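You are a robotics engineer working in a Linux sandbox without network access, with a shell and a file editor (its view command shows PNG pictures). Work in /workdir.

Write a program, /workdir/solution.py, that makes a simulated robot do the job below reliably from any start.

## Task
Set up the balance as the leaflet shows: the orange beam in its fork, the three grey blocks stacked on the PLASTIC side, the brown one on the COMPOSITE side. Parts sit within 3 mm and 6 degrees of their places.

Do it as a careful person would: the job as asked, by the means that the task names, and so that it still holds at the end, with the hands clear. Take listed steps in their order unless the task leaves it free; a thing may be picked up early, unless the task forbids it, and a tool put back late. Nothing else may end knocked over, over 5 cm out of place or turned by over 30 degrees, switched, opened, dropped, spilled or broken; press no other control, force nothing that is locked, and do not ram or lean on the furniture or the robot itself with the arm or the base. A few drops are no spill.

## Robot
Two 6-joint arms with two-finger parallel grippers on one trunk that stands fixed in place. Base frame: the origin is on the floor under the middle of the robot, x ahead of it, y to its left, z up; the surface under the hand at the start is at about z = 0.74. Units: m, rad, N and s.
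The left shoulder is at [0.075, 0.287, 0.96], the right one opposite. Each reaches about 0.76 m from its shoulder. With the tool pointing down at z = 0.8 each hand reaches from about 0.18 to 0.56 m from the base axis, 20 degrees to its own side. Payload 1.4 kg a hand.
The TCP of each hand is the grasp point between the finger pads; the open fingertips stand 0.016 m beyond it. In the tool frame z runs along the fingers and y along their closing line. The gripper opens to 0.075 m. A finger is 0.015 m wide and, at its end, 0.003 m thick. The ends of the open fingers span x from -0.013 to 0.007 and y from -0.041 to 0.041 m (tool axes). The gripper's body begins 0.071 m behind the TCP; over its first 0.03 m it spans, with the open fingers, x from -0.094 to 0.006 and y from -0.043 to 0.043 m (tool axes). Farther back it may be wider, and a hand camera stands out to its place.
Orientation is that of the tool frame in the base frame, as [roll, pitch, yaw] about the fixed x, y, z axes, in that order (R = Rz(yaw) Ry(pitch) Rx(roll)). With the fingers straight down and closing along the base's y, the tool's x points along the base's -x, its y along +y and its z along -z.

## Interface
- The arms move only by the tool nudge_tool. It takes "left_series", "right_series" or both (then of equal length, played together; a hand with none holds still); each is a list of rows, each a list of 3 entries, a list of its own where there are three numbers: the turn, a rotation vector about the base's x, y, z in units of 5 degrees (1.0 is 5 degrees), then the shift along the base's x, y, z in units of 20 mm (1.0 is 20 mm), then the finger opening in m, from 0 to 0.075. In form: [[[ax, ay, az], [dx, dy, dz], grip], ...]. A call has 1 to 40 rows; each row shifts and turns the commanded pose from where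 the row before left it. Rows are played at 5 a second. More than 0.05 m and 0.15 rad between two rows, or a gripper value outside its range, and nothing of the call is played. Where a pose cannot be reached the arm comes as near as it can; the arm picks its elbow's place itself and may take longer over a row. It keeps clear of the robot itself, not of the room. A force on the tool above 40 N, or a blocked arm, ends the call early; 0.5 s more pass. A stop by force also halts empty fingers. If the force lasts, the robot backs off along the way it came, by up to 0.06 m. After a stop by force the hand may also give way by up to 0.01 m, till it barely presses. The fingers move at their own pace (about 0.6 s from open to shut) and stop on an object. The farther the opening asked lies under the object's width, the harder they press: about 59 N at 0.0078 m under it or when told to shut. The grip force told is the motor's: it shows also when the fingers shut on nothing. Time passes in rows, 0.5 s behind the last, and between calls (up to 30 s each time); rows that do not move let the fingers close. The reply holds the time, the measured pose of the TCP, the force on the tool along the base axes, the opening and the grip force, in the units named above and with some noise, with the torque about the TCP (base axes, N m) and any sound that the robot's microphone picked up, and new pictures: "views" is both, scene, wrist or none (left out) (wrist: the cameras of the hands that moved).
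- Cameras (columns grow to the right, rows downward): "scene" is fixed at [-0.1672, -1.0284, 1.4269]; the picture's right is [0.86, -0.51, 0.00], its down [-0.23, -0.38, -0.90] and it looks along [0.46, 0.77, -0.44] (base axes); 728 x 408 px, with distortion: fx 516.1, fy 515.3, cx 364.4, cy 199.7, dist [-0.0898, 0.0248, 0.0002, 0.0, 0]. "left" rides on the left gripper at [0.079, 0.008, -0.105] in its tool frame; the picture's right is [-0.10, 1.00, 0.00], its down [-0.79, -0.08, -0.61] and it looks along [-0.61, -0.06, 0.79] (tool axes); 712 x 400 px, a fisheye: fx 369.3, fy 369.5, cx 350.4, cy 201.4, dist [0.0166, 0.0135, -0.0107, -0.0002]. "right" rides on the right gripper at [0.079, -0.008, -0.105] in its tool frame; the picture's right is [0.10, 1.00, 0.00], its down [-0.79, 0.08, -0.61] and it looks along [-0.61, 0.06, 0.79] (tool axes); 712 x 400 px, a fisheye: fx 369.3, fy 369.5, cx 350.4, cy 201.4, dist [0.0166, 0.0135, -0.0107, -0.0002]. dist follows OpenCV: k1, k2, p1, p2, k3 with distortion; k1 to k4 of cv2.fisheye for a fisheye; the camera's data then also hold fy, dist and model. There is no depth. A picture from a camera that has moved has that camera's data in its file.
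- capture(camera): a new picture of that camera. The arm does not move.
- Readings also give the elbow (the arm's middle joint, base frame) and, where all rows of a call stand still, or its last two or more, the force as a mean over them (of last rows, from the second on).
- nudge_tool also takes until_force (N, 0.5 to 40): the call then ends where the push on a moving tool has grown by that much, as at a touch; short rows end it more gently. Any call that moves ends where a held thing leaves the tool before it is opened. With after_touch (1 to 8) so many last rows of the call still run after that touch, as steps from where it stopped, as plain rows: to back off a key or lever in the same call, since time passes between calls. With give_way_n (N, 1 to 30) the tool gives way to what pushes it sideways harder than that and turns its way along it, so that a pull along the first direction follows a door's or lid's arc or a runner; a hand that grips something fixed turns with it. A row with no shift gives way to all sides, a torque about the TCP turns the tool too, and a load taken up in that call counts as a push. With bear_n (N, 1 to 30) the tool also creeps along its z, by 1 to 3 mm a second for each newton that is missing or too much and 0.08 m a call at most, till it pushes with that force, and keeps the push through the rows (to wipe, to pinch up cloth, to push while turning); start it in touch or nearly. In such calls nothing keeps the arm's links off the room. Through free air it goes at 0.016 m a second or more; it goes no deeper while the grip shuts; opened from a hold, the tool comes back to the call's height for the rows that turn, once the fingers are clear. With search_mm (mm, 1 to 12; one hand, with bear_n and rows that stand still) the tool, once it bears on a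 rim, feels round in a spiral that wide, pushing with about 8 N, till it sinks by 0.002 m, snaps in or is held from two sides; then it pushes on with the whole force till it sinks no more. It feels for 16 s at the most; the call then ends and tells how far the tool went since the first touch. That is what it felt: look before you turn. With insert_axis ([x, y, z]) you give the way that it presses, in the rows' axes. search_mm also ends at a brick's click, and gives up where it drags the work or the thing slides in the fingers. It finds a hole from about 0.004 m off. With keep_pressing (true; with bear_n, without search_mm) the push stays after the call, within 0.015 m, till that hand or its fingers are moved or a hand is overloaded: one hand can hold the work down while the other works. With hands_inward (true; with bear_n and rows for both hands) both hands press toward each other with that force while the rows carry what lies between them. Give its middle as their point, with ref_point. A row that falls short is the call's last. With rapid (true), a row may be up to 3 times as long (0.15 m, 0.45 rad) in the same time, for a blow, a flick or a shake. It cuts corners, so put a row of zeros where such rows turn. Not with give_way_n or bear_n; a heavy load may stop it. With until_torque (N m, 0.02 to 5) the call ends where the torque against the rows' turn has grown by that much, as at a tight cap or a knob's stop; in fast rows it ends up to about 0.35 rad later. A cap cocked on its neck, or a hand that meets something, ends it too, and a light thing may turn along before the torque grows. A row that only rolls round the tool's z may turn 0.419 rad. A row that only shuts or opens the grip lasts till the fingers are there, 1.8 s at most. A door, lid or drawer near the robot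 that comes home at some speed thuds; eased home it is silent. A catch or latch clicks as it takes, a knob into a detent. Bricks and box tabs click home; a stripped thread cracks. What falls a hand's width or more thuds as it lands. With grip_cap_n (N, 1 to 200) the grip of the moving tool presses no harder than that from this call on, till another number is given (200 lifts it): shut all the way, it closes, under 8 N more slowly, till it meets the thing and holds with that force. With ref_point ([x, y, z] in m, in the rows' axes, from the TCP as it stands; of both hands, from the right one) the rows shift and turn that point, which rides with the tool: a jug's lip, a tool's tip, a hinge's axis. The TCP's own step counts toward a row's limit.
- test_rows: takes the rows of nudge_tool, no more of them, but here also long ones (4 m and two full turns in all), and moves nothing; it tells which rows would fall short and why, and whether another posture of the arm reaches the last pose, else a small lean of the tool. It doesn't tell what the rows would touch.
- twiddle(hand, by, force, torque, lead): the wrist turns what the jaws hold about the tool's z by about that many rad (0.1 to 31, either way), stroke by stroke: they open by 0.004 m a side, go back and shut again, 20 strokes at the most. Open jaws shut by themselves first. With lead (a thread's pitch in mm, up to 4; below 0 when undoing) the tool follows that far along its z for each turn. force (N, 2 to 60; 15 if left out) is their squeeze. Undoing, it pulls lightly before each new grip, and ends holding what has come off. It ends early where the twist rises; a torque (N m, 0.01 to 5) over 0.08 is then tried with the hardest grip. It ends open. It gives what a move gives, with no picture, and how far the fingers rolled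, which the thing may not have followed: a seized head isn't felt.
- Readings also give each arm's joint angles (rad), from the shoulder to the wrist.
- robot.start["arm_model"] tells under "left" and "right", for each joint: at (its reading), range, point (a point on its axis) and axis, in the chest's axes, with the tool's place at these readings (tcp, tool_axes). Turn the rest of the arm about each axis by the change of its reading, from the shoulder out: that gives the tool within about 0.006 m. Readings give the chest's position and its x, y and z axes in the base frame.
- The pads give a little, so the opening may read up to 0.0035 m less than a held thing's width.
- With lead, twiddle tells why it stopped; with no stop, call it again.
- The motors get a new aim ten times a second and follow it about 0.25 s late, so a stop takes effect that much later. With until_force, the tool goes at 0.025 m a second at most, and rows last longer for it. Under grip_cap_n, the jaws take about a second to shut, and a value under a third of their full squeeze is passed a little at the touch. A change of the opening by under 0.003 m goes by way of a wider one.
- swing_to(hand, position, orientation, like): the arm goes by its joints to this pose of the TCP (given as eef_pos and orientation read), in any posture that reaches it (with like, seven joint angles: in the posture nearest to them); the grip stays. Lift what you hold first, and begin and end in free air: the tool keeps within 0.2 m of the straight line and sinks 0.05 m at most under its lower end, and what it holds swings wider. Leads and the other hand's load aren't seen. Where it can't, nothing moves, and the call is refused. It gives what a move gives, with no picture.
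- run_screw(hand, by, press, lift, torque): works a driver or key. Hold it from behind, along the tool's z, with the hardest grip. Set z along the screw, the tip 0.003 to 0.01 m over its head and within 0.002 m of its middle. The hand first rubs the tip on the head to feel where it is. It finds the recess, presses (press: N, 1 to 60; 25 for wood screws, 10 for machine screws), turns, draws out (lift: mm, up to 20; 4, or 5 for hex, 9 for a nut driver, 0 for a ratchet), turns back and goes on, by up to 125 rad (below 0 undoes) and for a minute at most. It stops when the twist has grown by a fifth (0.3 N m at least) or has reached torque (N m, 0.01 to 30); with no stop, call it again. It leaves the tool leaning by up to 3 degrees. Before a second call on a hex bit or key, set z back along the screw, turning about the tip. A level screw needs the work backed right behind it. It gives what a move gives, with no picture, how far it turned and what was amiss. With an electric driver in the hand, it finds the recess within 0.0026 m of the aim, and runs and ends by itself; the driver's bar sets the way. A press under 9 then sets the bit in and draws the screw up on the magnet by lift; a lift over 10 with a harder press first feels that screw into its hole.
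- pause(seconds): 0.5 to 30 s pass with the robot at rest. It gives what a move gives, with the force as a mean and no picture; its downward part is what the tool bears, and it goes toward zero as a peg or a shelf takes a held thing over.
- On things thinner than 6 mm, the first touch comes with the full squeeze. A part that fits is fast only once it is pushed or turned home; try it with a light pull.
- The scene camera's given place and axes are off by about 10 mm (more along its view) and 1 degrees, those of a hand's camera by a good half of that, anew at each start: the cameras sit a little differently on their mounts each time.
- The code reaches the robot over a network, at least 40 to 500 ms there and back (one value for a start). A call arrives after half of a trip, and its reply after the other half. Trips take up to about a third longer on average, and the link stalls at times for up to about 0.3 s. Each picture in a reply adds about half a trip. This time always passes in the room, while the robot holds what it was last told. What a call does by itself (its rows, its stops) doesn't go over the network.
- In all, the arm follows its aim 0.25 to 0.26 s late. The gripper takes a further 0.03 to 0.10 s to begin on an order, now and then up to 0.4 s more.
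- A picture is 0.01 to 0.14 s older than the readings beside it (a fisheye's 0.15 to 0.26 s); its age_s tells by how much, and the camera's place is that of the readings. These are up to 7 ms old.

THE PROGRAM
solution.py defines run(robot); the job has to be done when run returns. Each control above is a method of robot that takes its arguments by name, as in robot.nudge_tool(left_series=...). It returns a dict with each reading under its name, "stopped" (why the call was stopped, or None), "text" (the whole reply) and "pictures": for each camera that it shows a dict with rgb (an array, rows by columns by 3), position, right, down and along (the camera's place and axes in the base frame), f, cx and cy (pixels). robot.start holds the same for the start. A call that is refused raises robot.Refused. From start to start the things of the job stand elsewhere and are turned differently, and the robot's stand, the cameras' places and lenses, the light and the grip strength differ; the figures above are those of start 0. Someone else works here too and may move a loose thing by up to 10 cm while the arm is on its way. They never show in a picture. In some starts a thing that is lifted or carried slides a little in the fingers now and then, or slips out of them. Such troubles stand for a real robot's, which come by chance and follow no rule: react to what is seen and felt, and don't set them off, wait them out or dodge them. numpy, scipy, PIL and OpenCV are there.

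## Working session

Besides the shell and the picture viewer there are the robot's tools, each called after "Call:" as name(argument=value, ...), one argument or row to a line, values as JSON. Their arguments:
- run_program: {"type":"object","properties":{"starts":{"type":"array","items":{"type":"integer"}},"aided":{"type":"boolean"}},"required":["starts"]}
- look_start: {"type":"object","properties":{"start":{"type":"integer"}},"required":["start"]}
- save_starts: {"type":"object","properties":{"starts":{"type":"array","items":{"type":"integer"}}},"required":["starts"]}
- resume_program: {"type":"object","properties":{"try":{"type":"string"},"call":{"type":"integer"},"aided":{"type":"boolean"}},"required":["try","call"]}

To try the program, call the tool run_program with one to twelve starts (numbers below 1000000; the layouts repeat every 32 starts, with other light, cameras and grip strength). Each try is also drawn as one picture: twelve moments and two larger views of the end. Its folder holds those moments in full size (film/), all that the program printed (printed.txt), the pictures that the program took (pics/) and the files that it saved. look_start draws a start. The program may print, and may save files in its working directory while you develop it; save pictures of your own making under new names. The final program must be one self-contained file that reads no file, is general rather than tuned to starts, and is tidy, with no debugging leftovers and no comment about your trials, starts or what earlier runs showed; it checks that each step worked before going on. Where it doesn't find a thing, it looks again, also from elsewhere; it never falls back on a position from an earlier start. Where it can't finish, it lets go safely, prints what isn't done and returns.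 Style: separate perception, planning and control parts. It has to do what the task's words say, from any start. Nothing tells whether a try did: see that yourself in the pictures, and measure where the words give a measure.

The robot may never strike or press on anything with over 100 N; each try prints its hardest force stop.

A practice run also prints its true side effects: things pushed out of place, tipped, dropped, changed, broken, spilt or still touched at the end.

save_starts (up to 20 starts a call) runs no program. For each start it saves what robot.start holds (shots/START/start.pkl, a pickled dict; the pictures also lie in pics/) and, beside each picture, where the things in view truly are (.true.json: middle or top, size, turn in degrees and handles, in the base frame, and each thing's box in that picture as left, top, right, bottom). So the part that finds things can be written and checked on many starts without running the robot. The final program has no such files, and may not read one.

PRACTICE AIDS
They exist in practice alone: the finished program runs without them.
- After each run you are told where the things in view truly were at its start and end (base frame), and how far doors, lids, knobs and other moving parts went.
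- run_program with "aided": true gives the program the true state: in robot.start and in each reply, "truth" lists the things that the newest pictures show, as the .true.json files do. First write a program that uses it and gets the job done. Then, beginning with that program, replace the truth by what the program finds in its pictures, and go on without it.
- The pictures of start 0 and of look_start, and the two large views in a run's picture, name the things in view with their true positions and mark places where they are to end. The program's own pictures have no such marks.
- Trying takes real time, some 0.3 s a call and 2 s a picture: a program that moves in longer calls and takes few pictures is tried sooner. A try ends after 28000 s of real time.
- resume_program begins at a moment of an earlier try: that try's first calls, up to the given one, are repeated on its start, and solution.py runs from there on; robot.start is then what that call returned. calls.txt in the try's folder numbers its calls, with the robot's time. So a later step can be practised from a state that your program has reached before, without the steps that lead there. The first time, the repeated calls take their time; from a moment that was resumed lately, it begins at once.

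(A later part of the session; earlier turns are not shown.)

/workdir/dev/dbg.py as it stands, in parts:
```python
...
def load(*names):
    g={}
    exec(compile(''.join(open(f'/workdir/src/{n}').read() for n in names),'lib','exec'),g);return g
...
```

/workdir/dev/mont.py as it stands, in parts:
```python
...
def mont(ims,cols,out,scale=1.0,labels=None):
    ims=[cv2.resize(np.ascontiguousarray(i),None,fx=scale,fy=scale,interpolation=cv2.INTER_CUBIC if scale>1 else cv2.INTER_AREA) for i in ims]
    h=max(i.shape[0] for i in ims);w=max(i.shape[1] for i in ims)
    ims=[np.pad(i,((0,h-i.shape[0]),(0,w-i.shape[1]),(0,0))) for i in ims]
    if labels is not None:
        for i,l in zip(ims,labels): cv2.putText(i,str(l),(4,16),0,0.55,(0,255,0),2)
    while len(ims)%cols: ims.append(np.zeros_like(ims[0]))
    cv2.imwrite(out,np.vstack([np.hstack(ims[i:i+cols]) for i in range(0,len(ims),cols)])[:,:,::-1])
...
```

```bash
cd /workdir && cat dev/dbg.py dev/ba.py dev/mont.py dev/ex8.py; cat tab.py
```

```text
import sys,pickle,glob,os
sys.path.insert(0,'/workdir/dev')
from mont import mont
def load(*names):
    g={}
    exec(compile(''.join(open(f'/workdir/src/{n}').read() for n in names),'lib','exec'),g);return g
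import numpy as np,cv2
def overlay(G,view,camera,bodies,z=3,crop=None,gamma=0.8,reach=2):
    im=cv2.resize(np.clip(255*(view.rgb.clip(0)/255.)**gamma,0,255).astype(np.uint8),None,fx=z,fy=z,interpolation=cv2.INTER_CUBIC);U=[]
    for b in bodies:
        idx,u,n=G['visible_edges'](view,b,bodies,camera)
        if not len(idx): continue
        f,w=G['find_edges'](view,b.shape.look[idx],u,n,reach)
        u=(u+.5)*z-.5
        if crop is b or (isinstance(crop,list) and b in crop): U.append(u)
        for p,ok in zip(u,(w>0)&(np.abs(f)<1)): cv2.circle(im,(int(p[0]*16),int(p[1]*16)),int(6+3*z),(0,255,0) if ok else (255,0,255),-1,cv2.LINE_AA,4)
    if U:
        U=np.vstack(U);a=np.maximum(U.min(0)-20,0).astype(int);b=(U.max(0)+20).astype(int);im=im[a[1]:b[1],a[0]:b[0]]
    return im[::-1,::-1]
def campose(pic):
    from scipy.spatial.transform import Rotation
    M=np.eye(4);M[:3,:3]=Rotation.from_matrix(np.array([pic['right'],pic['down'],pic['along']]).T).as_matrix();M[:3,3]=pic['position'];return M
def toolpose(r,side):
    from scipy.spatial.transform import Rotation
    M=np.eye(4);M[:3,:3]=Rotation.from_euler('xyz',r[side+'_orientation']).as_matrix();M[:3,3]=r[side+'_eef_pos'];return M
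from dbg import *
G=load('a_geometry.py','b_camera.py');globals().update(G)
def dshape(fn,p,k,S):
    # displacement of each edge point for a parameter change: via the corners of its edge
    S2=fn(dict(p,**{k:p[k]+0.01}),True);D=np.zeros_like(S.points);done=np.zeros(len(D),bool)
    for a,b in zip(S.solids,S2):
        for i,j,_,_ in a.edges:
            span=a.corners[j]-a.corners[i];t=(S.points-a.corners[i])@span/(span@span)
            on=(np.linalg.norm(S.points-a.corners[i]-t[:,None]*span,axis=1)<1e-7)&(t>0)&(t<1)&~done
            D[on]=(np.outer(1-t[on],b.corners[i]-a.corners[i])+np.outer(t[on],b.corners[j]-a.corners[j]))/0.01;done|=on
    return D
def ba(fn,p,fixed,views,Rs,prior=None):
    keys=[k for k in p if k not in fixed];p=dict(p);p0=dict(p)
    for R in Rs:
        S=fn(p);dS=[dshape(fn,p,k,S) for k in keys]
        nk=len(keys);H=np.zeros((nk+6*len(views),)*2);b=np.zeros(len(H));res=[]
        for vi,V in enumerate(views):
            view,M,occ=V[:3];B=Body(S,M,carried=True);idx,u,n=visible_edges(view,B,[B]+occ,np.eye(4))
            fnd,w=find_edges(view,S.look[idx],u,n,R);q=u+fnd[:,None]*n;P=S.points[idx]
            f=lambda M,P:((view.project(apply(M,P))-q)*n).sum(1)
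            r=f(M,P);J=np.zeros((len(r),len(H)))
            for k,d in enumerate(dS): J[:,k]=(f(M,P+d[idx]*0.01)-r)/0.01
            for k,e in enumerate(np.eye(6)): J[:,nk+6*vi+k]=(f(stepped(M,e*1e-5),P)-r)/1e-5
            res+=list(r[w>0]);w=w/(1+(r/(R*0.25))**2);H+=J.T@(J*w[:,None]);b+=J.T@(w*r)
            if prior is not None:
                sl=slice(nk+6*vi,nk+6*vi+6);Jp=np.array([(twist_between(inverse(V[3]),inverse(stepped(M,e*1e-5)))-twist_between(inverse(V[3]),inverse(M)))/1e-5 for e in np.eye(6)]).T/prior[:,None]
                H[sl,sl]+=Jp.T@Jp;b[sl]+=Jp.T@(twist_between(inverse(V[3]),inverse(M))/prior)
        H+=np.eye(len(H))*0.3;b[:nk]+=0.3*np.array([p[k]-p0[k] for k in keys]);d=-np.linalg.solve(H,b)*1.2
        for k,x in zip(keys,d): p[k]+=x
        for vi,V in enumerate(views): V[1]=stepped(V[1],d[nk+6*vi:nk+6*vi+6])
        print(R,round(np.median(np.abs(res)),3),end='; ')
    print();print({k:round(float(x),2) for k,x in p.items()})
    return p
def fingers(p,raw=False,w=75):
    S=[]
    lv=[(p['z0'],-3.5,p['x0'],p['i0'],p['t0']),(p['z1'],p['f1'],p['x1'],p['i1'],p['t1']),(p['z2'],p['f2'],p['x2'],p['i2'],p['t2']),(p['z3'],-65,p['x3'],0,p['t3'])]
    for s in(1,-1):
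        for a,b in zip(lv,lv[1:]):
            S.append(Solid(*[[(x,y,l[0]) for x,y in rectangle((l[1],l[2]),(s*(w/2+l[3]),s*(w/2+l[4])))] for l in(a,b)],'dark'))
        S.append(box((-94,7),(s*w/2,s*(w/2+25)),(-69,p['z3'])))
    S.append(box((-85,6),(-43,43),(-90,-69)))
    return S if raw else Shape(S)
FING=dict(z0=16,x0=7,i0=0,t0=2,z1=-9,f1=-24,x1=7,i1=0,t1=7,z2=-35,f2=-50,x2=7,i2=0,t2=17.3,z3=-52,x3=7,t3=24)
FING=dict(z0=16,x0=5.5,i0=0,t0=3,z1=-9.75,f1=-28.6,x1=4.9,i1=0.7,t1=7.9,z2=-35,f2=-55.1,x2=5.1,i2=3.3,t2=18.2,z3=-52,x3=5.6,t3=24.6)
def beam(p,raw=False):
    o='orange'
    S=[box((-p['bx'],p['bx']),(-p['by'],p['by']),(p['bz0'],p['bz1']),o),prism(circle(0,p['pz'],4),1,-21,21)]
    for s in(1,-1):
        x0,x1,y,t,h,f=p['tx0'],p['tx1'],p['ty'],2.5,p['th'],3
        S+=[box((s*p['lx0'],s*p['lx1']),(-p['ly'],p['ly']),(p['fz'],p['bz0']),o),box((s*p['fx0'],s*x0),(-p['fy'],p['fy']),(0,p['fz']),o),box((s*x0,s*x1),(-y,y),(0,h),o)]
    return S if raw else Shape(S)
BEAM=dict(bx=87.5,by=5,bz0=63,bz1=83,pz=73,tx0=100.4,tx1=151.5,ty=49,th=9.5,lx0=75.5,lx1=87.5,ly=4.6,fz=3,fx0=76,fy=11.5)
def stand(p,raw=False):
    S=[box((-p['X'],p['X']),(-p['Y'],p['Y']),(0,p['Z']),'dark')]
    for s in(1,-1):
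        a,b=s*p['g'],s*p['o']
        S+=[prism([(-p['w0'],p['Z']),(p['w0'],p['Z']),(p['w1'],p['z1']),(-p['w1'],p['z1'])],1,a,b,'steel')]
        for u in(1,-1): S+=[prism([(u*p['n0'],p['z1']),(u*p['w1'],p['z1']),(u*p['w2'],p['z2']),(u*p['n2'],p['z2']),(u*p['n0'],p['zn'])],1,a,b,'steel')]
        S+=[prism(circle(s*p['kx'],0,p['kr']),2,p['Z'],p['kz'],'dark')]
    for k in 'ab': S+=[box((p[k+'0'],p[k+'1']),(p[k+'2'],p[k+'3']),(p['Z'],p['Z']+0.3),'label')]
    return S if raw else Shape(S)
STAND=dict(X=160,Y=55,Z=8,g=8,o=16,w0=26,w1=14,z1=93.4,w2=14,z2=111.5,n2=9.3,n0=4.6,zn=101.4,kx=125,kr=7.5,kz=14,a0=-96,a1=-33,a2=-50,a3=-33,b0=33,b1=96,b2=-50,b3=-33)
def mount(pics,side,r):
    S=fingers(FING);M0=inverse(campose(pics[0]))@toolpose(r,side);v=View(pics[0]);best=None
    for dy in(-8,0,8):
        for dx in(-8,0,8):
            B=Body(S,np.eye(4));cam=Body(None,inverse(M0),spread((3,3,6),0.4));cam.pose=stepped(cam.pose,np.r_[dx,dy,0,0,0,0]*MM)
            fit(v,cam,[B],(16,10,6,4,3,2))
            if best is None or B.match>best[0]: best=B.match,cam.pose
    return best[1]
import sys,pickle,cv2,numpy as np
def mont(ims,cols,out,scale=1.0,labels=None):
    ims=[cv2.resize(np.ascontiguousarray(i),None,fx=scale,fy=scale,interpolation=cv2.INTER_CUBIC if scale>1 else cv2.INTER_AREA) for i in ims]
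    h=max(i.shape[0] for i in ims);w=max(i.shape[1] for i in ims)
    ims=[np.pad(i,((0,h-i.shape[0]),(0,w-i.shape[1]),(0,0))) for i in ims]
    if labels is not None:
        for i,l in zip(ims,labels): cv2.putText(i,str(l),(4,16),0,0.55,(0,255,0),2)
    while len(ims)%cols: ims.append(np.zeros_like(ims[0]))
    cv2.imwrite(out,np.vstack([np.hstack(ims[i:i+cols]) for i in range(0,len(ims),cols)])[:,:,::-1])
if __name__=='__main__':
    L=pickle.load(open(sys.argv[1],'rb'));ids=eval(sys.argv[2])
    mont([L[i]['pictures'][L[i]['side']]['rgb'][::-1,::-1] for i in ids],int(sys.argv[3]),'/tmp/a.png',float(sys.argv[4]) if len(sys.argv)>4 else 1,ids)

import pickle
class H:
    def __init__(s,robot,side):
        s.robot=robot;s.side=side;s.arm=Arm(robot.start,side);s.read(robot.start);s.aim=s.reading;s.opening=0.075
    def read(s,r):
        s.reading=pose(r[s.side+'_eef_pos'],Rotation.from_euler('xyz',r[s.side+'_orientation']).as_matrix());s.joints=np.array(r[s.side+'_joint angles'])[JOINTS]
    def go(s,*goals):
        rows=[]
        for G in goals:
            q0,q1=s.arm.solve([s.aim,G])[0];n=int(np.ceil(max(np.abs(q1-q0).max()/0.08,distance(s.aim,G)/0.025)))+2
            for P in list(s.arm.chain(q0+(q1-q0)*(0.5-0.5*np.cos(np.pi*np.arange(1,n)/n))[:,None])[0])+[G]:
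                dp=P[:3,3]-s.aim[:3,3];dr=turn_vector(P@inverse(s.aim));k=int(max(np.linalg.norm(dp)/0.049,np.linalg.norm(dr)/0.149))+1
                rows+=[[list(dr/k/(5*DEG)),list(dp/k/0.02),s.opening]]*k;s.aim=P
        rows+=[[[0,0,0],[0,0,0],s.opening]]*2
        for i in range(0,len(rows),40):
            r=s.robot.nudge_tool(**{s.side+'_series':rows[i:i+40]},views='none');s.read(r)
        if distance(s.aim,s.reading)>0.02: print('far',r['text'][:300])
    def look(s,tag):
        r=s.robot.capture(camera=s.side);LOG.append(dict(r,side=s.side,tag=tag,opening=s.opening));return r
LOG=[]
def run(robot):
    L,R=H(robot,'left'),H(robot,'right');things={}
    def note(r):
        for t in r['truth']['things'] if isinstance(r['truth'],dict) else r['truth']: things[(t['name'],tuple(t['centre']))]=t
    note(robot.start)
    park={L:tool_pose((0.30,0.40,1.02)),R:tool_pose((0.30,-0.38,1.02))}
    R.go(park[R]);L.go(park[L])
    for h,ys in((L,(0.45,0.25,0.05)),(R,(-0.42,-0.24,-0.06))):
        note(h.look('park'));h.opening=0.0
        for y in ys: h.go(tool_pose((0.36,y,1.02)));note(h.look('survey'))
        h.opening=0.075;h.go(park[h])
    S=[t for t in things.values() if 'stand' in t['name']][0]['centre']
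    for h,sg in((L,1),(R,-1)):
        G=[('stand',tool_pose((S[0]-0.12,S[1]+sg*0.06,0.92),-sg*0.2,25*DEG)),('stand',tool_pose((S[0]-0.10,S[1]+sg*0.10,0.93),-sg*0.9,15*DEG))]
        for t in things.values():
            if 'block' in t['name'] or ('beam' in t['name'] and sg>0):
                c=np.array(t['centre']);a=(t['yaw']+90)*DEG;best=None
                for hd in(a,a+np.pi):
                    u=np.array([np.cos(hd),np.sin(hd),0]);p=c-0.06*u;p[2]=0.86 if 'beam' in t['name'] else 0.83
                    if 'beam' in t['name']: p+=0.125*np.cross((0,0,1),u)
                    T=tool_pose(p,hd,25*DEG);room=h.arm.solve([T])[1][0]
                    if room>0.1 and u[0]>-0.2 and p[0]<S[0]-0.1+(1 if 'beam' in t['name'] else 0) and abs(p[1]-S[1]+0.05)<0.42 and (best is None or room>best[0]): best=room,T
                if best: G.append((t['name'],best[1]))
        for tag,T in G[:5]:
            up=shifted(T,(0,0,0.96-T[2,3]))
            if h.arm.solve([T,up])[1].min()<0.05: continue
            h.go(up,T);h.look(tag);h.go(up)
        h.go(park[h])
    pickle.dump((LOG,robot.start,list(things.values())),open('ex8.pkl','wb'))
import json,pickle,glob,numpy as np,cv2
for s in range(32):
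    T={}
    for c in ['scene','left','right']:
        for t in json.load(open(f'shots/{s}/pics/000_{c}.true.json'))['things']:
            T[(t['name'],tuple(t['centre']))]=t
    d=pickle.load(open(f'shots/{s}/start.pkl','rb'))
    print(s,d['left_eef_pos'],d['right_eef_pos'],d['pictures']['scene']['position'],d['chest position'], d['pictures']['left']['f'],d['pictures']['left']['rgb'].shape)
    print('   ',' | '.join(f"{k[0].split()[-1][:5] if 'block' not in k[0] else k[0][:4]} {t['centre'][0]:.3f},{t['centre'][1]:.3f},{t.get('yaw',999):.0f}" for k,t in sorted(T.items())))
    print('   ',set((k[0][-5:],tuple(t['size']),t['centre'][2]) for k,t in T.items())) if s<3 else None
for c in ['scene','left','right']:
  for g in range(2):
    ims=[cv2.resize(cv2.imread(f'shots/{s}/pics/000_{c}.png'),(500,281)) for s in range(g*16,g*16+16)]
    cv2.imwrite(f'/tmp/m_{c}{g}.png',np.vstack([np.hstack(ims[i*4:i*4+4]) for i in range(4)]))
```

```bash
cd /workdir && python tab.py 2>&1 | cut -c1-260 | grep -v set | awk 'NR%1==0' | grep '|' ; cat shots/0/pics/000_scene.true.json | head -50
```

```text
    leafl 0.646,-0.245,-90 | stand 0.527,0.140,-90 | comp 0.431,-0.350,138 | beam 0.529,0.431,-164 | plas 0.386,0.178,-74 | plas 0.392,0.015,25 | plas 0.405,-0.225,-157
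    leafl 0.736,-0.348,-89 | stand 0.627,0.040,-90 | comp 0.497,-0.286,-127 | beam 0.681,0.388,-50 | plas 0.489,-0.059,70 | plas 0.493,-0.167,158 | plas 0.557,-0.442,-75
    stand 0.577,-0.010,-90 | comp 0.450,-0.211,-88 | beam 0.641,0.389,127 | plas 0.439,-0.108,102 | plas 0.440,0.038,-117 | plas 0.495,-0.351,34
    leafl 0.596,-0.445,-90 | stand 0.477,-0.060,-90 | comp 0.373,-0.553,81 | beam 0.475,0.303,-47 | plas 0.314,0.025,-107 | plas 0.327,-0.203,133 | plas 0.426,-0.354,169
    leafl 0.646,-0.445,-90 | stand 0.527,-0.060,-90 | comp 0.429,-0.340,90 | beam 0.528,0.308,-129 | plas 0.373,-0.008,-148 | plas 0.391,-0.462,-80 | plas 0.405,-0.239,-25
    leafl 0.596,-0.445,-90 | stand 0.477,-0.060,-90 | comp 0.427,-0.301,14 | beam 0.543,0.328,179 | plas 0.320,-0.060,-178 | plas 0.330,-0.175,2 | plas 0.386,-0.512,162
    comp 0.483,-0.011,157 | beam 0.605,0.388,143 | plas 0.478,0.134,169 | plas 0.497,-0.133,23 | plas 0.539,-0.429,28 | jaw 0.232,-0.730,999 | bar 0.158,-0.730,999
    leafl 0.596,-0.345,-90 | stand 0.477,0.040,-90 | comp 0.342,-0.132,94 | beam 0.410,0.374,-75 | plas 0.317,0.001,-82 | plas 0.417,-0.250,-23 | plas 0.418,-0.447,92
    leafl 0.596,-0.345,-90 | stand 0.477,0.040,-90 | comp 0.369,-0.274,-46 | beam 0.340,0.248,88 | plas 0.332,-0.147,-33 | plas 0.332,0.024,-40 | plas 0.371,-0.388,-16
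    leafl 0.646,-0.295,-90 | stand 0.527,0.090,-90 | comp 0.468,-0.261,130 | beam 0.465,0.462,117 | plas 0.360,-0.264,-166 | plas 0.383,-0.057,80 | plas 0.396,0.037,-59
    stand 0.627,0.090,-90 | comp 0.499,0.013,-64 | beam 0.543,0.472,-66 | plas 0.492,0.134,80 | plas 0.501,-0.165,126 | plas 0.530,-0.275,-131
    leafl 0.646,-0.345,-90 | stand 0.527,0.040,-90 | comp 0.414,-0.253,112 | beam 0.556,0.371,-147 | plas 0.388,-0.099,-96 | plas 0.410,0.167,173 | plas 0.482,-0.380,-29
    leafl 0.696,-0.245,-90 | stand 0.577,0.140,-90 | comp 0.536,-0.144,151 | beam 0.587,0.474,-124 | plas 0.417,-0.063,61 | plas 0.460,-0.289,-163 | plas 0.476,0.171,10
    leafl 0.571,-0.348,-89 | stand 0.477,0.040,-90 | comp 0.340,-0.279,110 | beam 0.462,0.349,170 | plas 0.310,0.151,-165 | plas 0.340,-0.409,-65 | plas 0.340,-0.147,-142
    leafl 0.646,-0.395,-90 | stand 0.527,-0.010,-90 | comp 0.373,-0.392,176 | beam 0.496,0.259,-170 | plas 0.389,-0.257,139 | plas 0.391,-0.078,40 | plas 0.486,-0.358,176
    leafl 0.646,-0.295,-90 | stand 0.527,0.090,-90 | comp 0.368,-0.173,93 | beam 0.550,0.414,-13 | plas 0.392,0.221,137 | plas 0.399,0.014,173 | plas 0.444,-0.281,-49
    stand 0.527,0.040,-90 | comp 0.450,-0.396,101 | beam 0.600,0.394,115 | plas 0.379,-0.089,92 | plas 0.395,0.183,-36 | plas 0.400,-0.184,-119
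    stand 0.627,0.090,-90 | comp 0.552,-0.271,71 | beam 0.669,0.408,139 | plas 0.467,-0.429,-141 | plas 0.482,0.068,31 | plas 0.581,-0.420,37 | jaw 0.232,-0.680,999 | bar 0.158,-0.680,999
    stand 0.627,0.090,-90 | comp 0.514,-0.218,-109 | beam 0.620,0.440,-132 | plas 0.485,-0.351,-179 | plas 0.486,-0.039,-65 | plas 0.496,0.100,-114
    leafl 0.732,-0.350,-90 | stand 0.627,0.040,-90 | comp 0.500,-0.246,57 | beam 0.610,0.408,143 | plas 0.490,-0.103,46 | plas 0.511,0.016,-32 | plas 0.549,-0.368,141
    stand 0.627,-0.060,-90 | comp 0.555,-0.438,76 | beam 0.723,0.278,89 | plas 0.482,-0.107,-131 | plas 0.499,-0.352,-81 | plas 0.510,-0.549,-96 | jaw 0.232,-0.830,999 | bar 0.157,-0.830,999
    leafl 0.644,-0.349,-89 | stand 0.577,0.040,-90 | comp 0.455,-0.197,-115 | beam 0.609,0.302,10 | plas 0.436,-0.038,-123 | plas 0.437,0.088,14 | plas 0.451,-0.371,104
    stand 0.527,-0.010,-90 | comp 0.429,-0.464,-64 | beam 0.549,0.264,169 | plas 0.373,-0.068,177 | plas 0.393,0.058,133 | plas 0.399,-0.241,146
    stand 0.627,0.140,-90 | comp 0.554,-0.219,113 | beam 0.683,0.532,-68 | plas 0.485,-0.341,29 | plas 0.490,0.209,144 | plas 0.493,0.032,-119
    leafl 0.696,-0.345,-90 | stand 0.577,0.040,-90 | comp 0.415,-0.284,-12 | beam 0.517,0.421,122 | plas 0.436,0.040,133 | plas 0.461,-0.151,34 | plas 0.486,-0.460,102
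    stand 0.627,-0.010,-90 | comp 0.465,-0.095,-119 | beam 0.700,0.364,-79 | plas 0.495,0.283,14 | plas 0.537,-0.499,-21 | plas 0.579,-0.299,70
    leafl 0.696,-0.395,-90 | stand 0.577,-0.010,-90 | comp 0.417,-0.206,-25 | beam 0.565,0.295,-37 | plas 0.442,0.075,-42 | plas 0.488,-0.452,-141 | plas 0.528,-0.262,97
    leafl 0.646,-0.345,-90 | stand 0.527,0.040,-90 | comp 0.374,-0.129,-121 | beam 0.482,0.400,146 | plas 0.411,0.044,175 | plas 0.420,-0.329,-175 | plas 0.473,-0.217,-175
    leafl 0.646,-0.395,-90 | stand 0.527,-0.010,-90 | comp 0.466,-0.410,-7 | beam 0.493,0.301,15 | plas 0.384,0.046,4 | plas 0.404,-0.154,-113 | plas 0.461,-0.521,-130
    leafl 0.596,-0.245,-90 | stand 0.477,0.140,-90 | comp 0.410,-0.148,-96 | beam 0.492,0.458,-15 | plas 0.330,0.176,-38 | plas 0.362,0.005,2 | plas 0.381,-0.313,-125
    leafl 0.677,-0.397,-90 | stand 0.577,-0.010,-90 | comp 0.469,-0.316,-33 | beam 0.618,0.323,171 | plas 0.437,-0.185,-49 | plas 0.449,0.021,49 | plas 0.456,-0.454,-15
    stand 0.577,-0.060,-90 | comp 0.454,-0.366,21 | beam 0.619,0.286,121 | plas 0.435,-0.103,179 | plas 0.437,-0.243,-18 | plas 0.516,-0.556,1 | jaw 0.183,-0.830,999 | bar 0.108,-0.830,999
{"time_s": 0.0, "things": [{"name": "orange beam", "centre": [0.529, 0.431, 0.781], "size": [0.303, 0.098, 0.083], "yaw": -164.0, "tilt": 0, "foot_top_z": [0.74, 0.823], "box": [295, 144, 330, 186]}, {"name": "plastic block", "centre": [0.392, 0.015, 0.75], "size": [0.045, 0.09, 0.02], "yaw": 25.0, "tilt": 0, "foot_top_z": [0.74, 0.76], "box": [331, 218, 369, 240]}, {"name": "plastic block", "centre": [0.405, -0.225, 0.75], "size": [0.045, 0.09, 0.02], "yaw": -157.0, "tilt": 0, "foot_top_z": [0.74, 0.76], "box": [383, 258, 427, 287]}, {"name": "plastic block", "centre": [0.386, 0.178, 0.75], "size": [0.045, 0.09, 0.02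], "yaw": -74.0, "tilt": 0, "foot_top_z": [0.74, 0.76], "box": [303, 195, 338, 215]}, {"name": "composite block", "centre": [0.431, -0.35, 0.75], "size": [0.045, 0.09, 0.02], "yaw": 138.0, "tilt": 0, "foot_top_z": [0.74, 0.76], "box": [435, 281, 460, 312]}, {"name": "balance leaflet", "centre": [0.646, -0.245, 0.873], "size": [0.42, 0.193, 0.265], "yaw": -90.0, "tilt": 0, "foot_top_z": [0.74, 1.005], "box": [410, 122, 596, 288]}, {"name": "balance stand", "centre": [0.527, 0.14, 0.796], "size": [0.32, 0.11, 0.112], "yaw": -90.0, "tilt": 0, "foot_top_z": [0.74, 0.852], "box": [329, 167, 414, 229]}]}
```

View /workdir/start0/pics/000_scene.png

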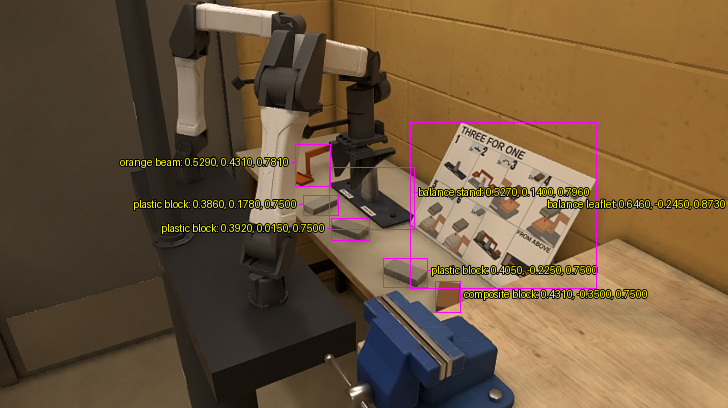

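```bash
cd /workdir && cat > /tmp/v.py <<'E'
import sys;sys.path.insert(0,'dev')
from dbg import *
L,st,th=pickle.load(open('runs/011_start0/ex8.pkl','rb'))
print([(l['side'],l['tag'],np.round(l[l['side']+'_eef_pos'],2).tolist()) for l in L])
mont([l['pictures'][l['side']]['rgb'][::-1,::-1] for l in L][:16],4,'/tmp/a.png',0.62,[f"{i} {l['side']} {l['tag']}" for i,l in enumerate(L)][:16])
print({k:(v if k!='rgb' else v.shape) for k,v in L[0]['pictures']['left'].items()})
print(L[0].keys())
print(L[0]['text'])
E
python /tmp/v.py
```

```text
Traceback (most recent call last):
  File "/tmp/v.py", line 4, in <module>
    print([(l['side'],l['tag'],np.round(l[l['side']+'_eef_pos'],2).tolist()) for l in L])
                                        ~^^^^^^^^^^^^^^^^^^^^^^
KeyError: 'left_eef_pos'
```

View /tmp/a.png

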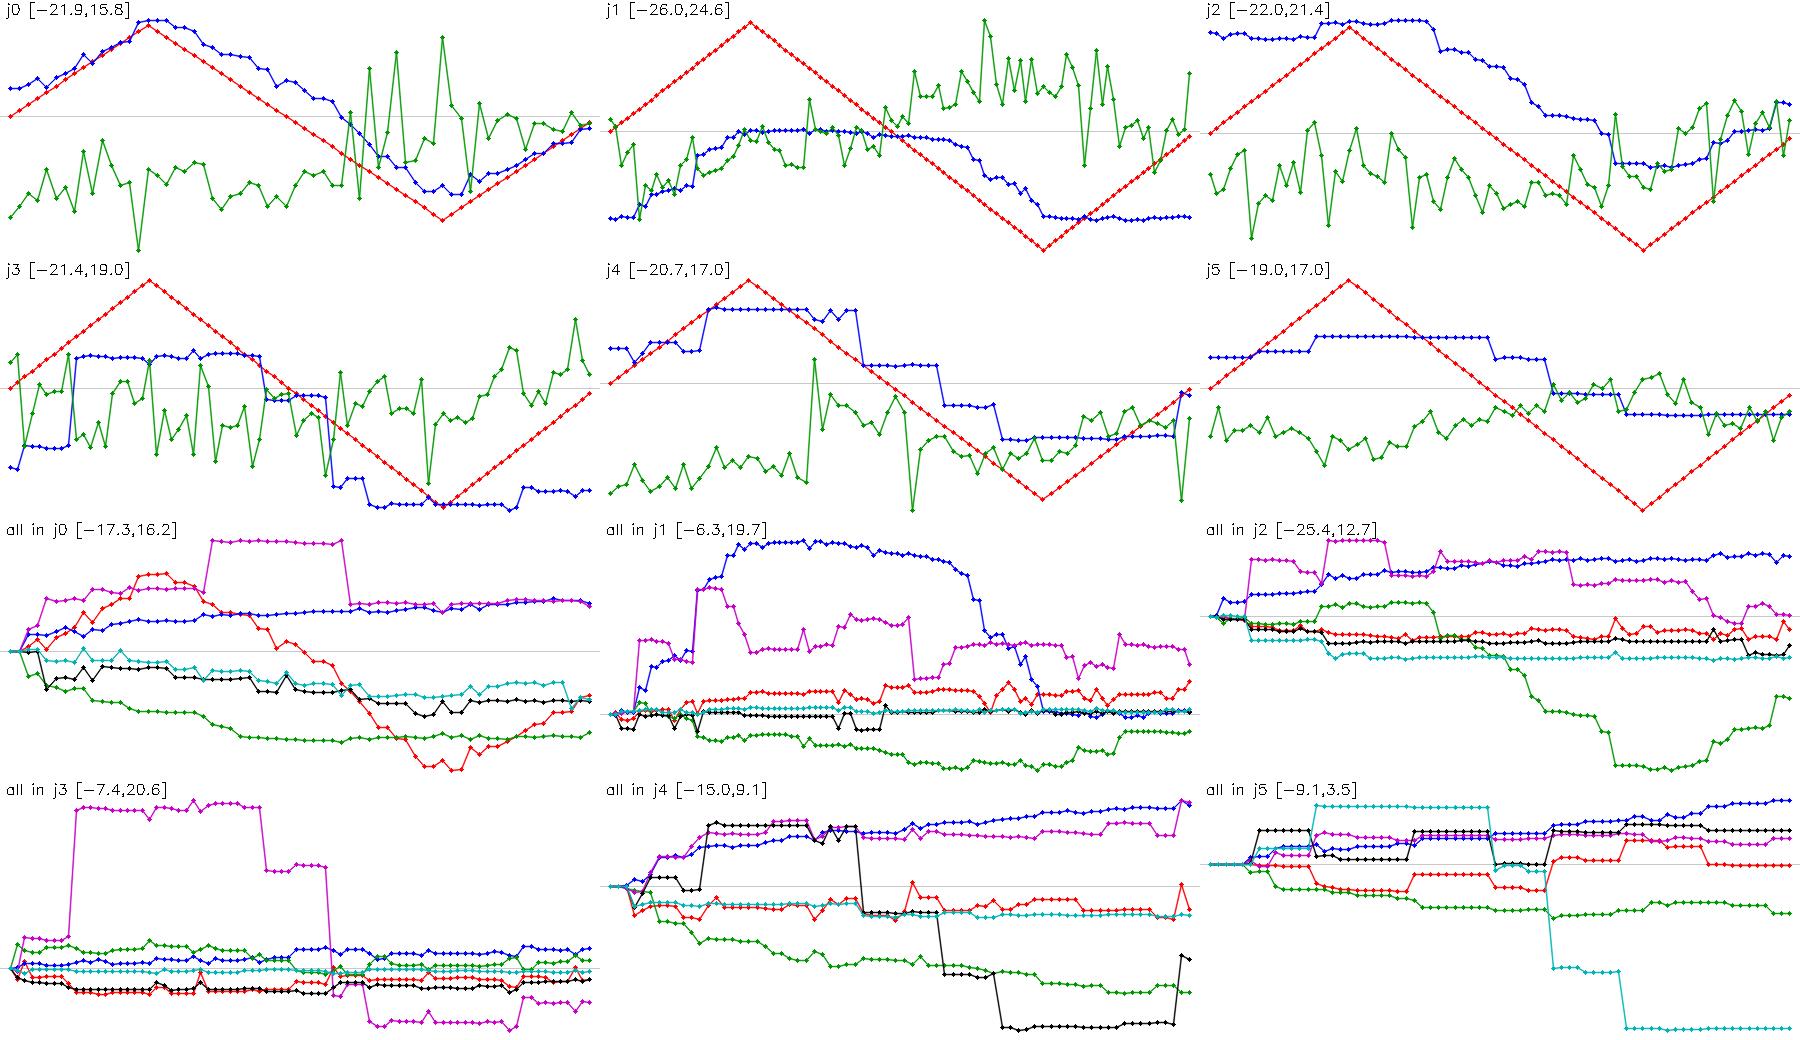

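```bash
cd /workdir && cat > /tmp/v.py <<'E'
import sys;sys.path.insert(0,'dev')
from dbg import *
L,st,th=pickle.load(open('runs/011_start0/ex8.pkl','rb'))
print(L[0].keys())
print(L[0]['text'])
print([(l['side'],l['tag'],np.round(l['pictures'][l['side']]['position'],2).tolist()) for l in L])
mont([l['pictures'][l['side']]['rgb'][::-1,::-1] for l in L][:16],4,'/tmp/a.png',0.62,[f"{i} {l['side']} {l['tag']}" for i,l in enumerate(L)][:16])
print({k:(v if k!='rgb' else v.shape) for k,v in L[0]['pictures']['left'].items()})
print(st.keys())
E
python /tmp/v.py
```

```text
dict_keys(['stopped', 'text', 'taken', 'truth', 'pictures', 'side', 'tag', 'opening'])
taken
[('left', 'park', [0.22, 0.41, 1.12]), ('left', 'survey', [0.26, 0.44, 1.13]), ('left', 'survey', [0.27, 0.24, 1.13]), ('left', 'survey', [0.27, 0.2, 1.13]), ('right', 'park', [0.22, -0.39, 1.12]), ('right', 'survey', [0.27, -0.42, 1.12]), ('right', 'survey', [0.28, -0.25, 1.12]), ('right', 'survey', [0.28, -0.21, 1.12]), ('left', 'stand', [0.36, 0.06, 0.99]), ('left', 'stand', [0.43, 0.15, 1.01]), ('left', 'plastic block', [0.43, 0.11, 1.04]), ('left', 'plastic block', [0.34, 0.06, 0.92]), ('right', 'plastic block', [0.29, -0.23, 1.12])]
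{'position': array([0.222 , 0.4087, 1.123 ]), 'right': array([0.0969, 0.9952, 0.0073]), 'down': array([ 0.7909, -0.0814,  0.6066]), 'along': array([ 0.6043, -0.0529, -0.795 ]), 'f': 369.3, 'cx': 350.4, 'cy': 201.4, 'fy': 369.5, 'dist': array([ 0.0166,  0.0135, -0.0107, -0.0002]), 'model': 'fisheye', 'age_s': 0.188, 'rgb': (400, 712, 3)}
dict_keys(['stopped', 'text', 'time_s', 'left_eef_pos', 'left_orientation', 'left_wrist_force', 'left_moment', 'left_width', 'left_finger_force', 'left_joint angles', 'left_elbow', 'right_eef_pos', 'right_orientation', 'right_wrist_force', 'right_moment', 'right_width', 'right_finger_force', 'right_joint angles', 'right_elbow', 'chest position', 'chest axes', 'truth', 'pictures', 'arm_model'])
```

View /tmp/a.png

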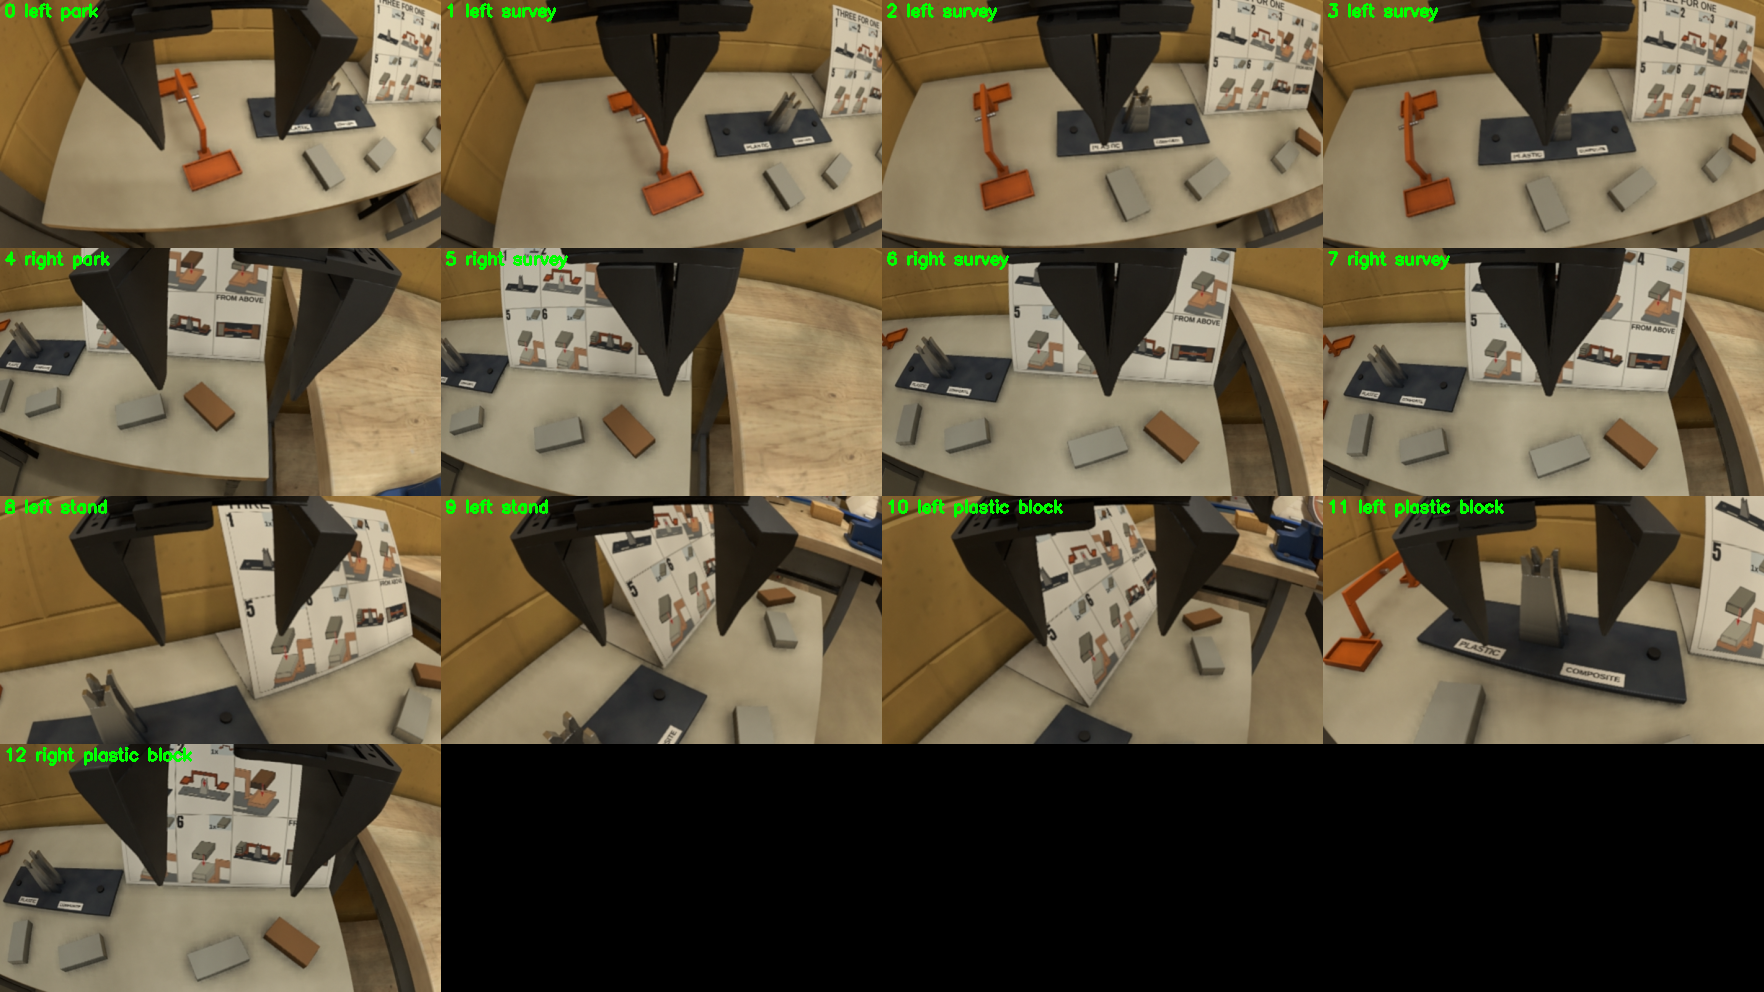

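```bash
cd /workdir && cat > /tmp/v.py <<'E'
import sys;sys.path.insert(0,'dev')
from dbg import *
G=load('a_geometry.py','b_shapes.py','c_camera.py','e_arm.py');globals().update(G)
ims=[]
import glob
for f in ['runs/004_start7/ex1.pkl','runs/005_start7/ex2.pkl']:
    L=pickle.load(open(f,'rb'))
    if isinstance(L,tuple): L=L[0]
    for i,l in enumerate(L):
        for s,p in l.get('pictures',{}).items():
            if s=='right': print(f[-7:],i,np.round(p['position'],2),np.round(p['along'],2)); ims.append((f[-7:]+str(i),p['rgb'][::-1,::-1]))
mont([i for _,i in ims],5,'/tmp/a.png',0.5,[n for n,_ in ims])
E
python /tmp/v.py
```

```text
ex1.pkl 21 [ 0.3  -0.36  1.04] [ 0.89  0.06 -0.45]
ex1.pkl 22 [ 0.34 -0.28  1.03] [ 0.88  0.07 -0.46]
ex1.pkl 23 [ 0.34 -0.44  1.03] [ 0.89  0.05 -0.45]
ex1.pkl 24 [ 0.33 -0.28  0.94] [ 0.89  0.07 -0.44]
ex1.pkl 25 [ 0.33 -0.43  0.93] [ 0.89  0.05 -0.45]
ex1.pkl 26 [ 0.27 -0.21  1.06] [ 0.61  0.06 -0.79]
ex1.pkl 27 [ 0.47 -0.11  0.99] [ 0.05  0.75 -0.67]
ex1.pkl 28 [ 0.38 -0.08  0.97] [ 0.48  0.55 -0.68]
ex1.pkl 29 [ 0.27 -0.21  1.05] [ 0.61  0.06 -0.79]
```

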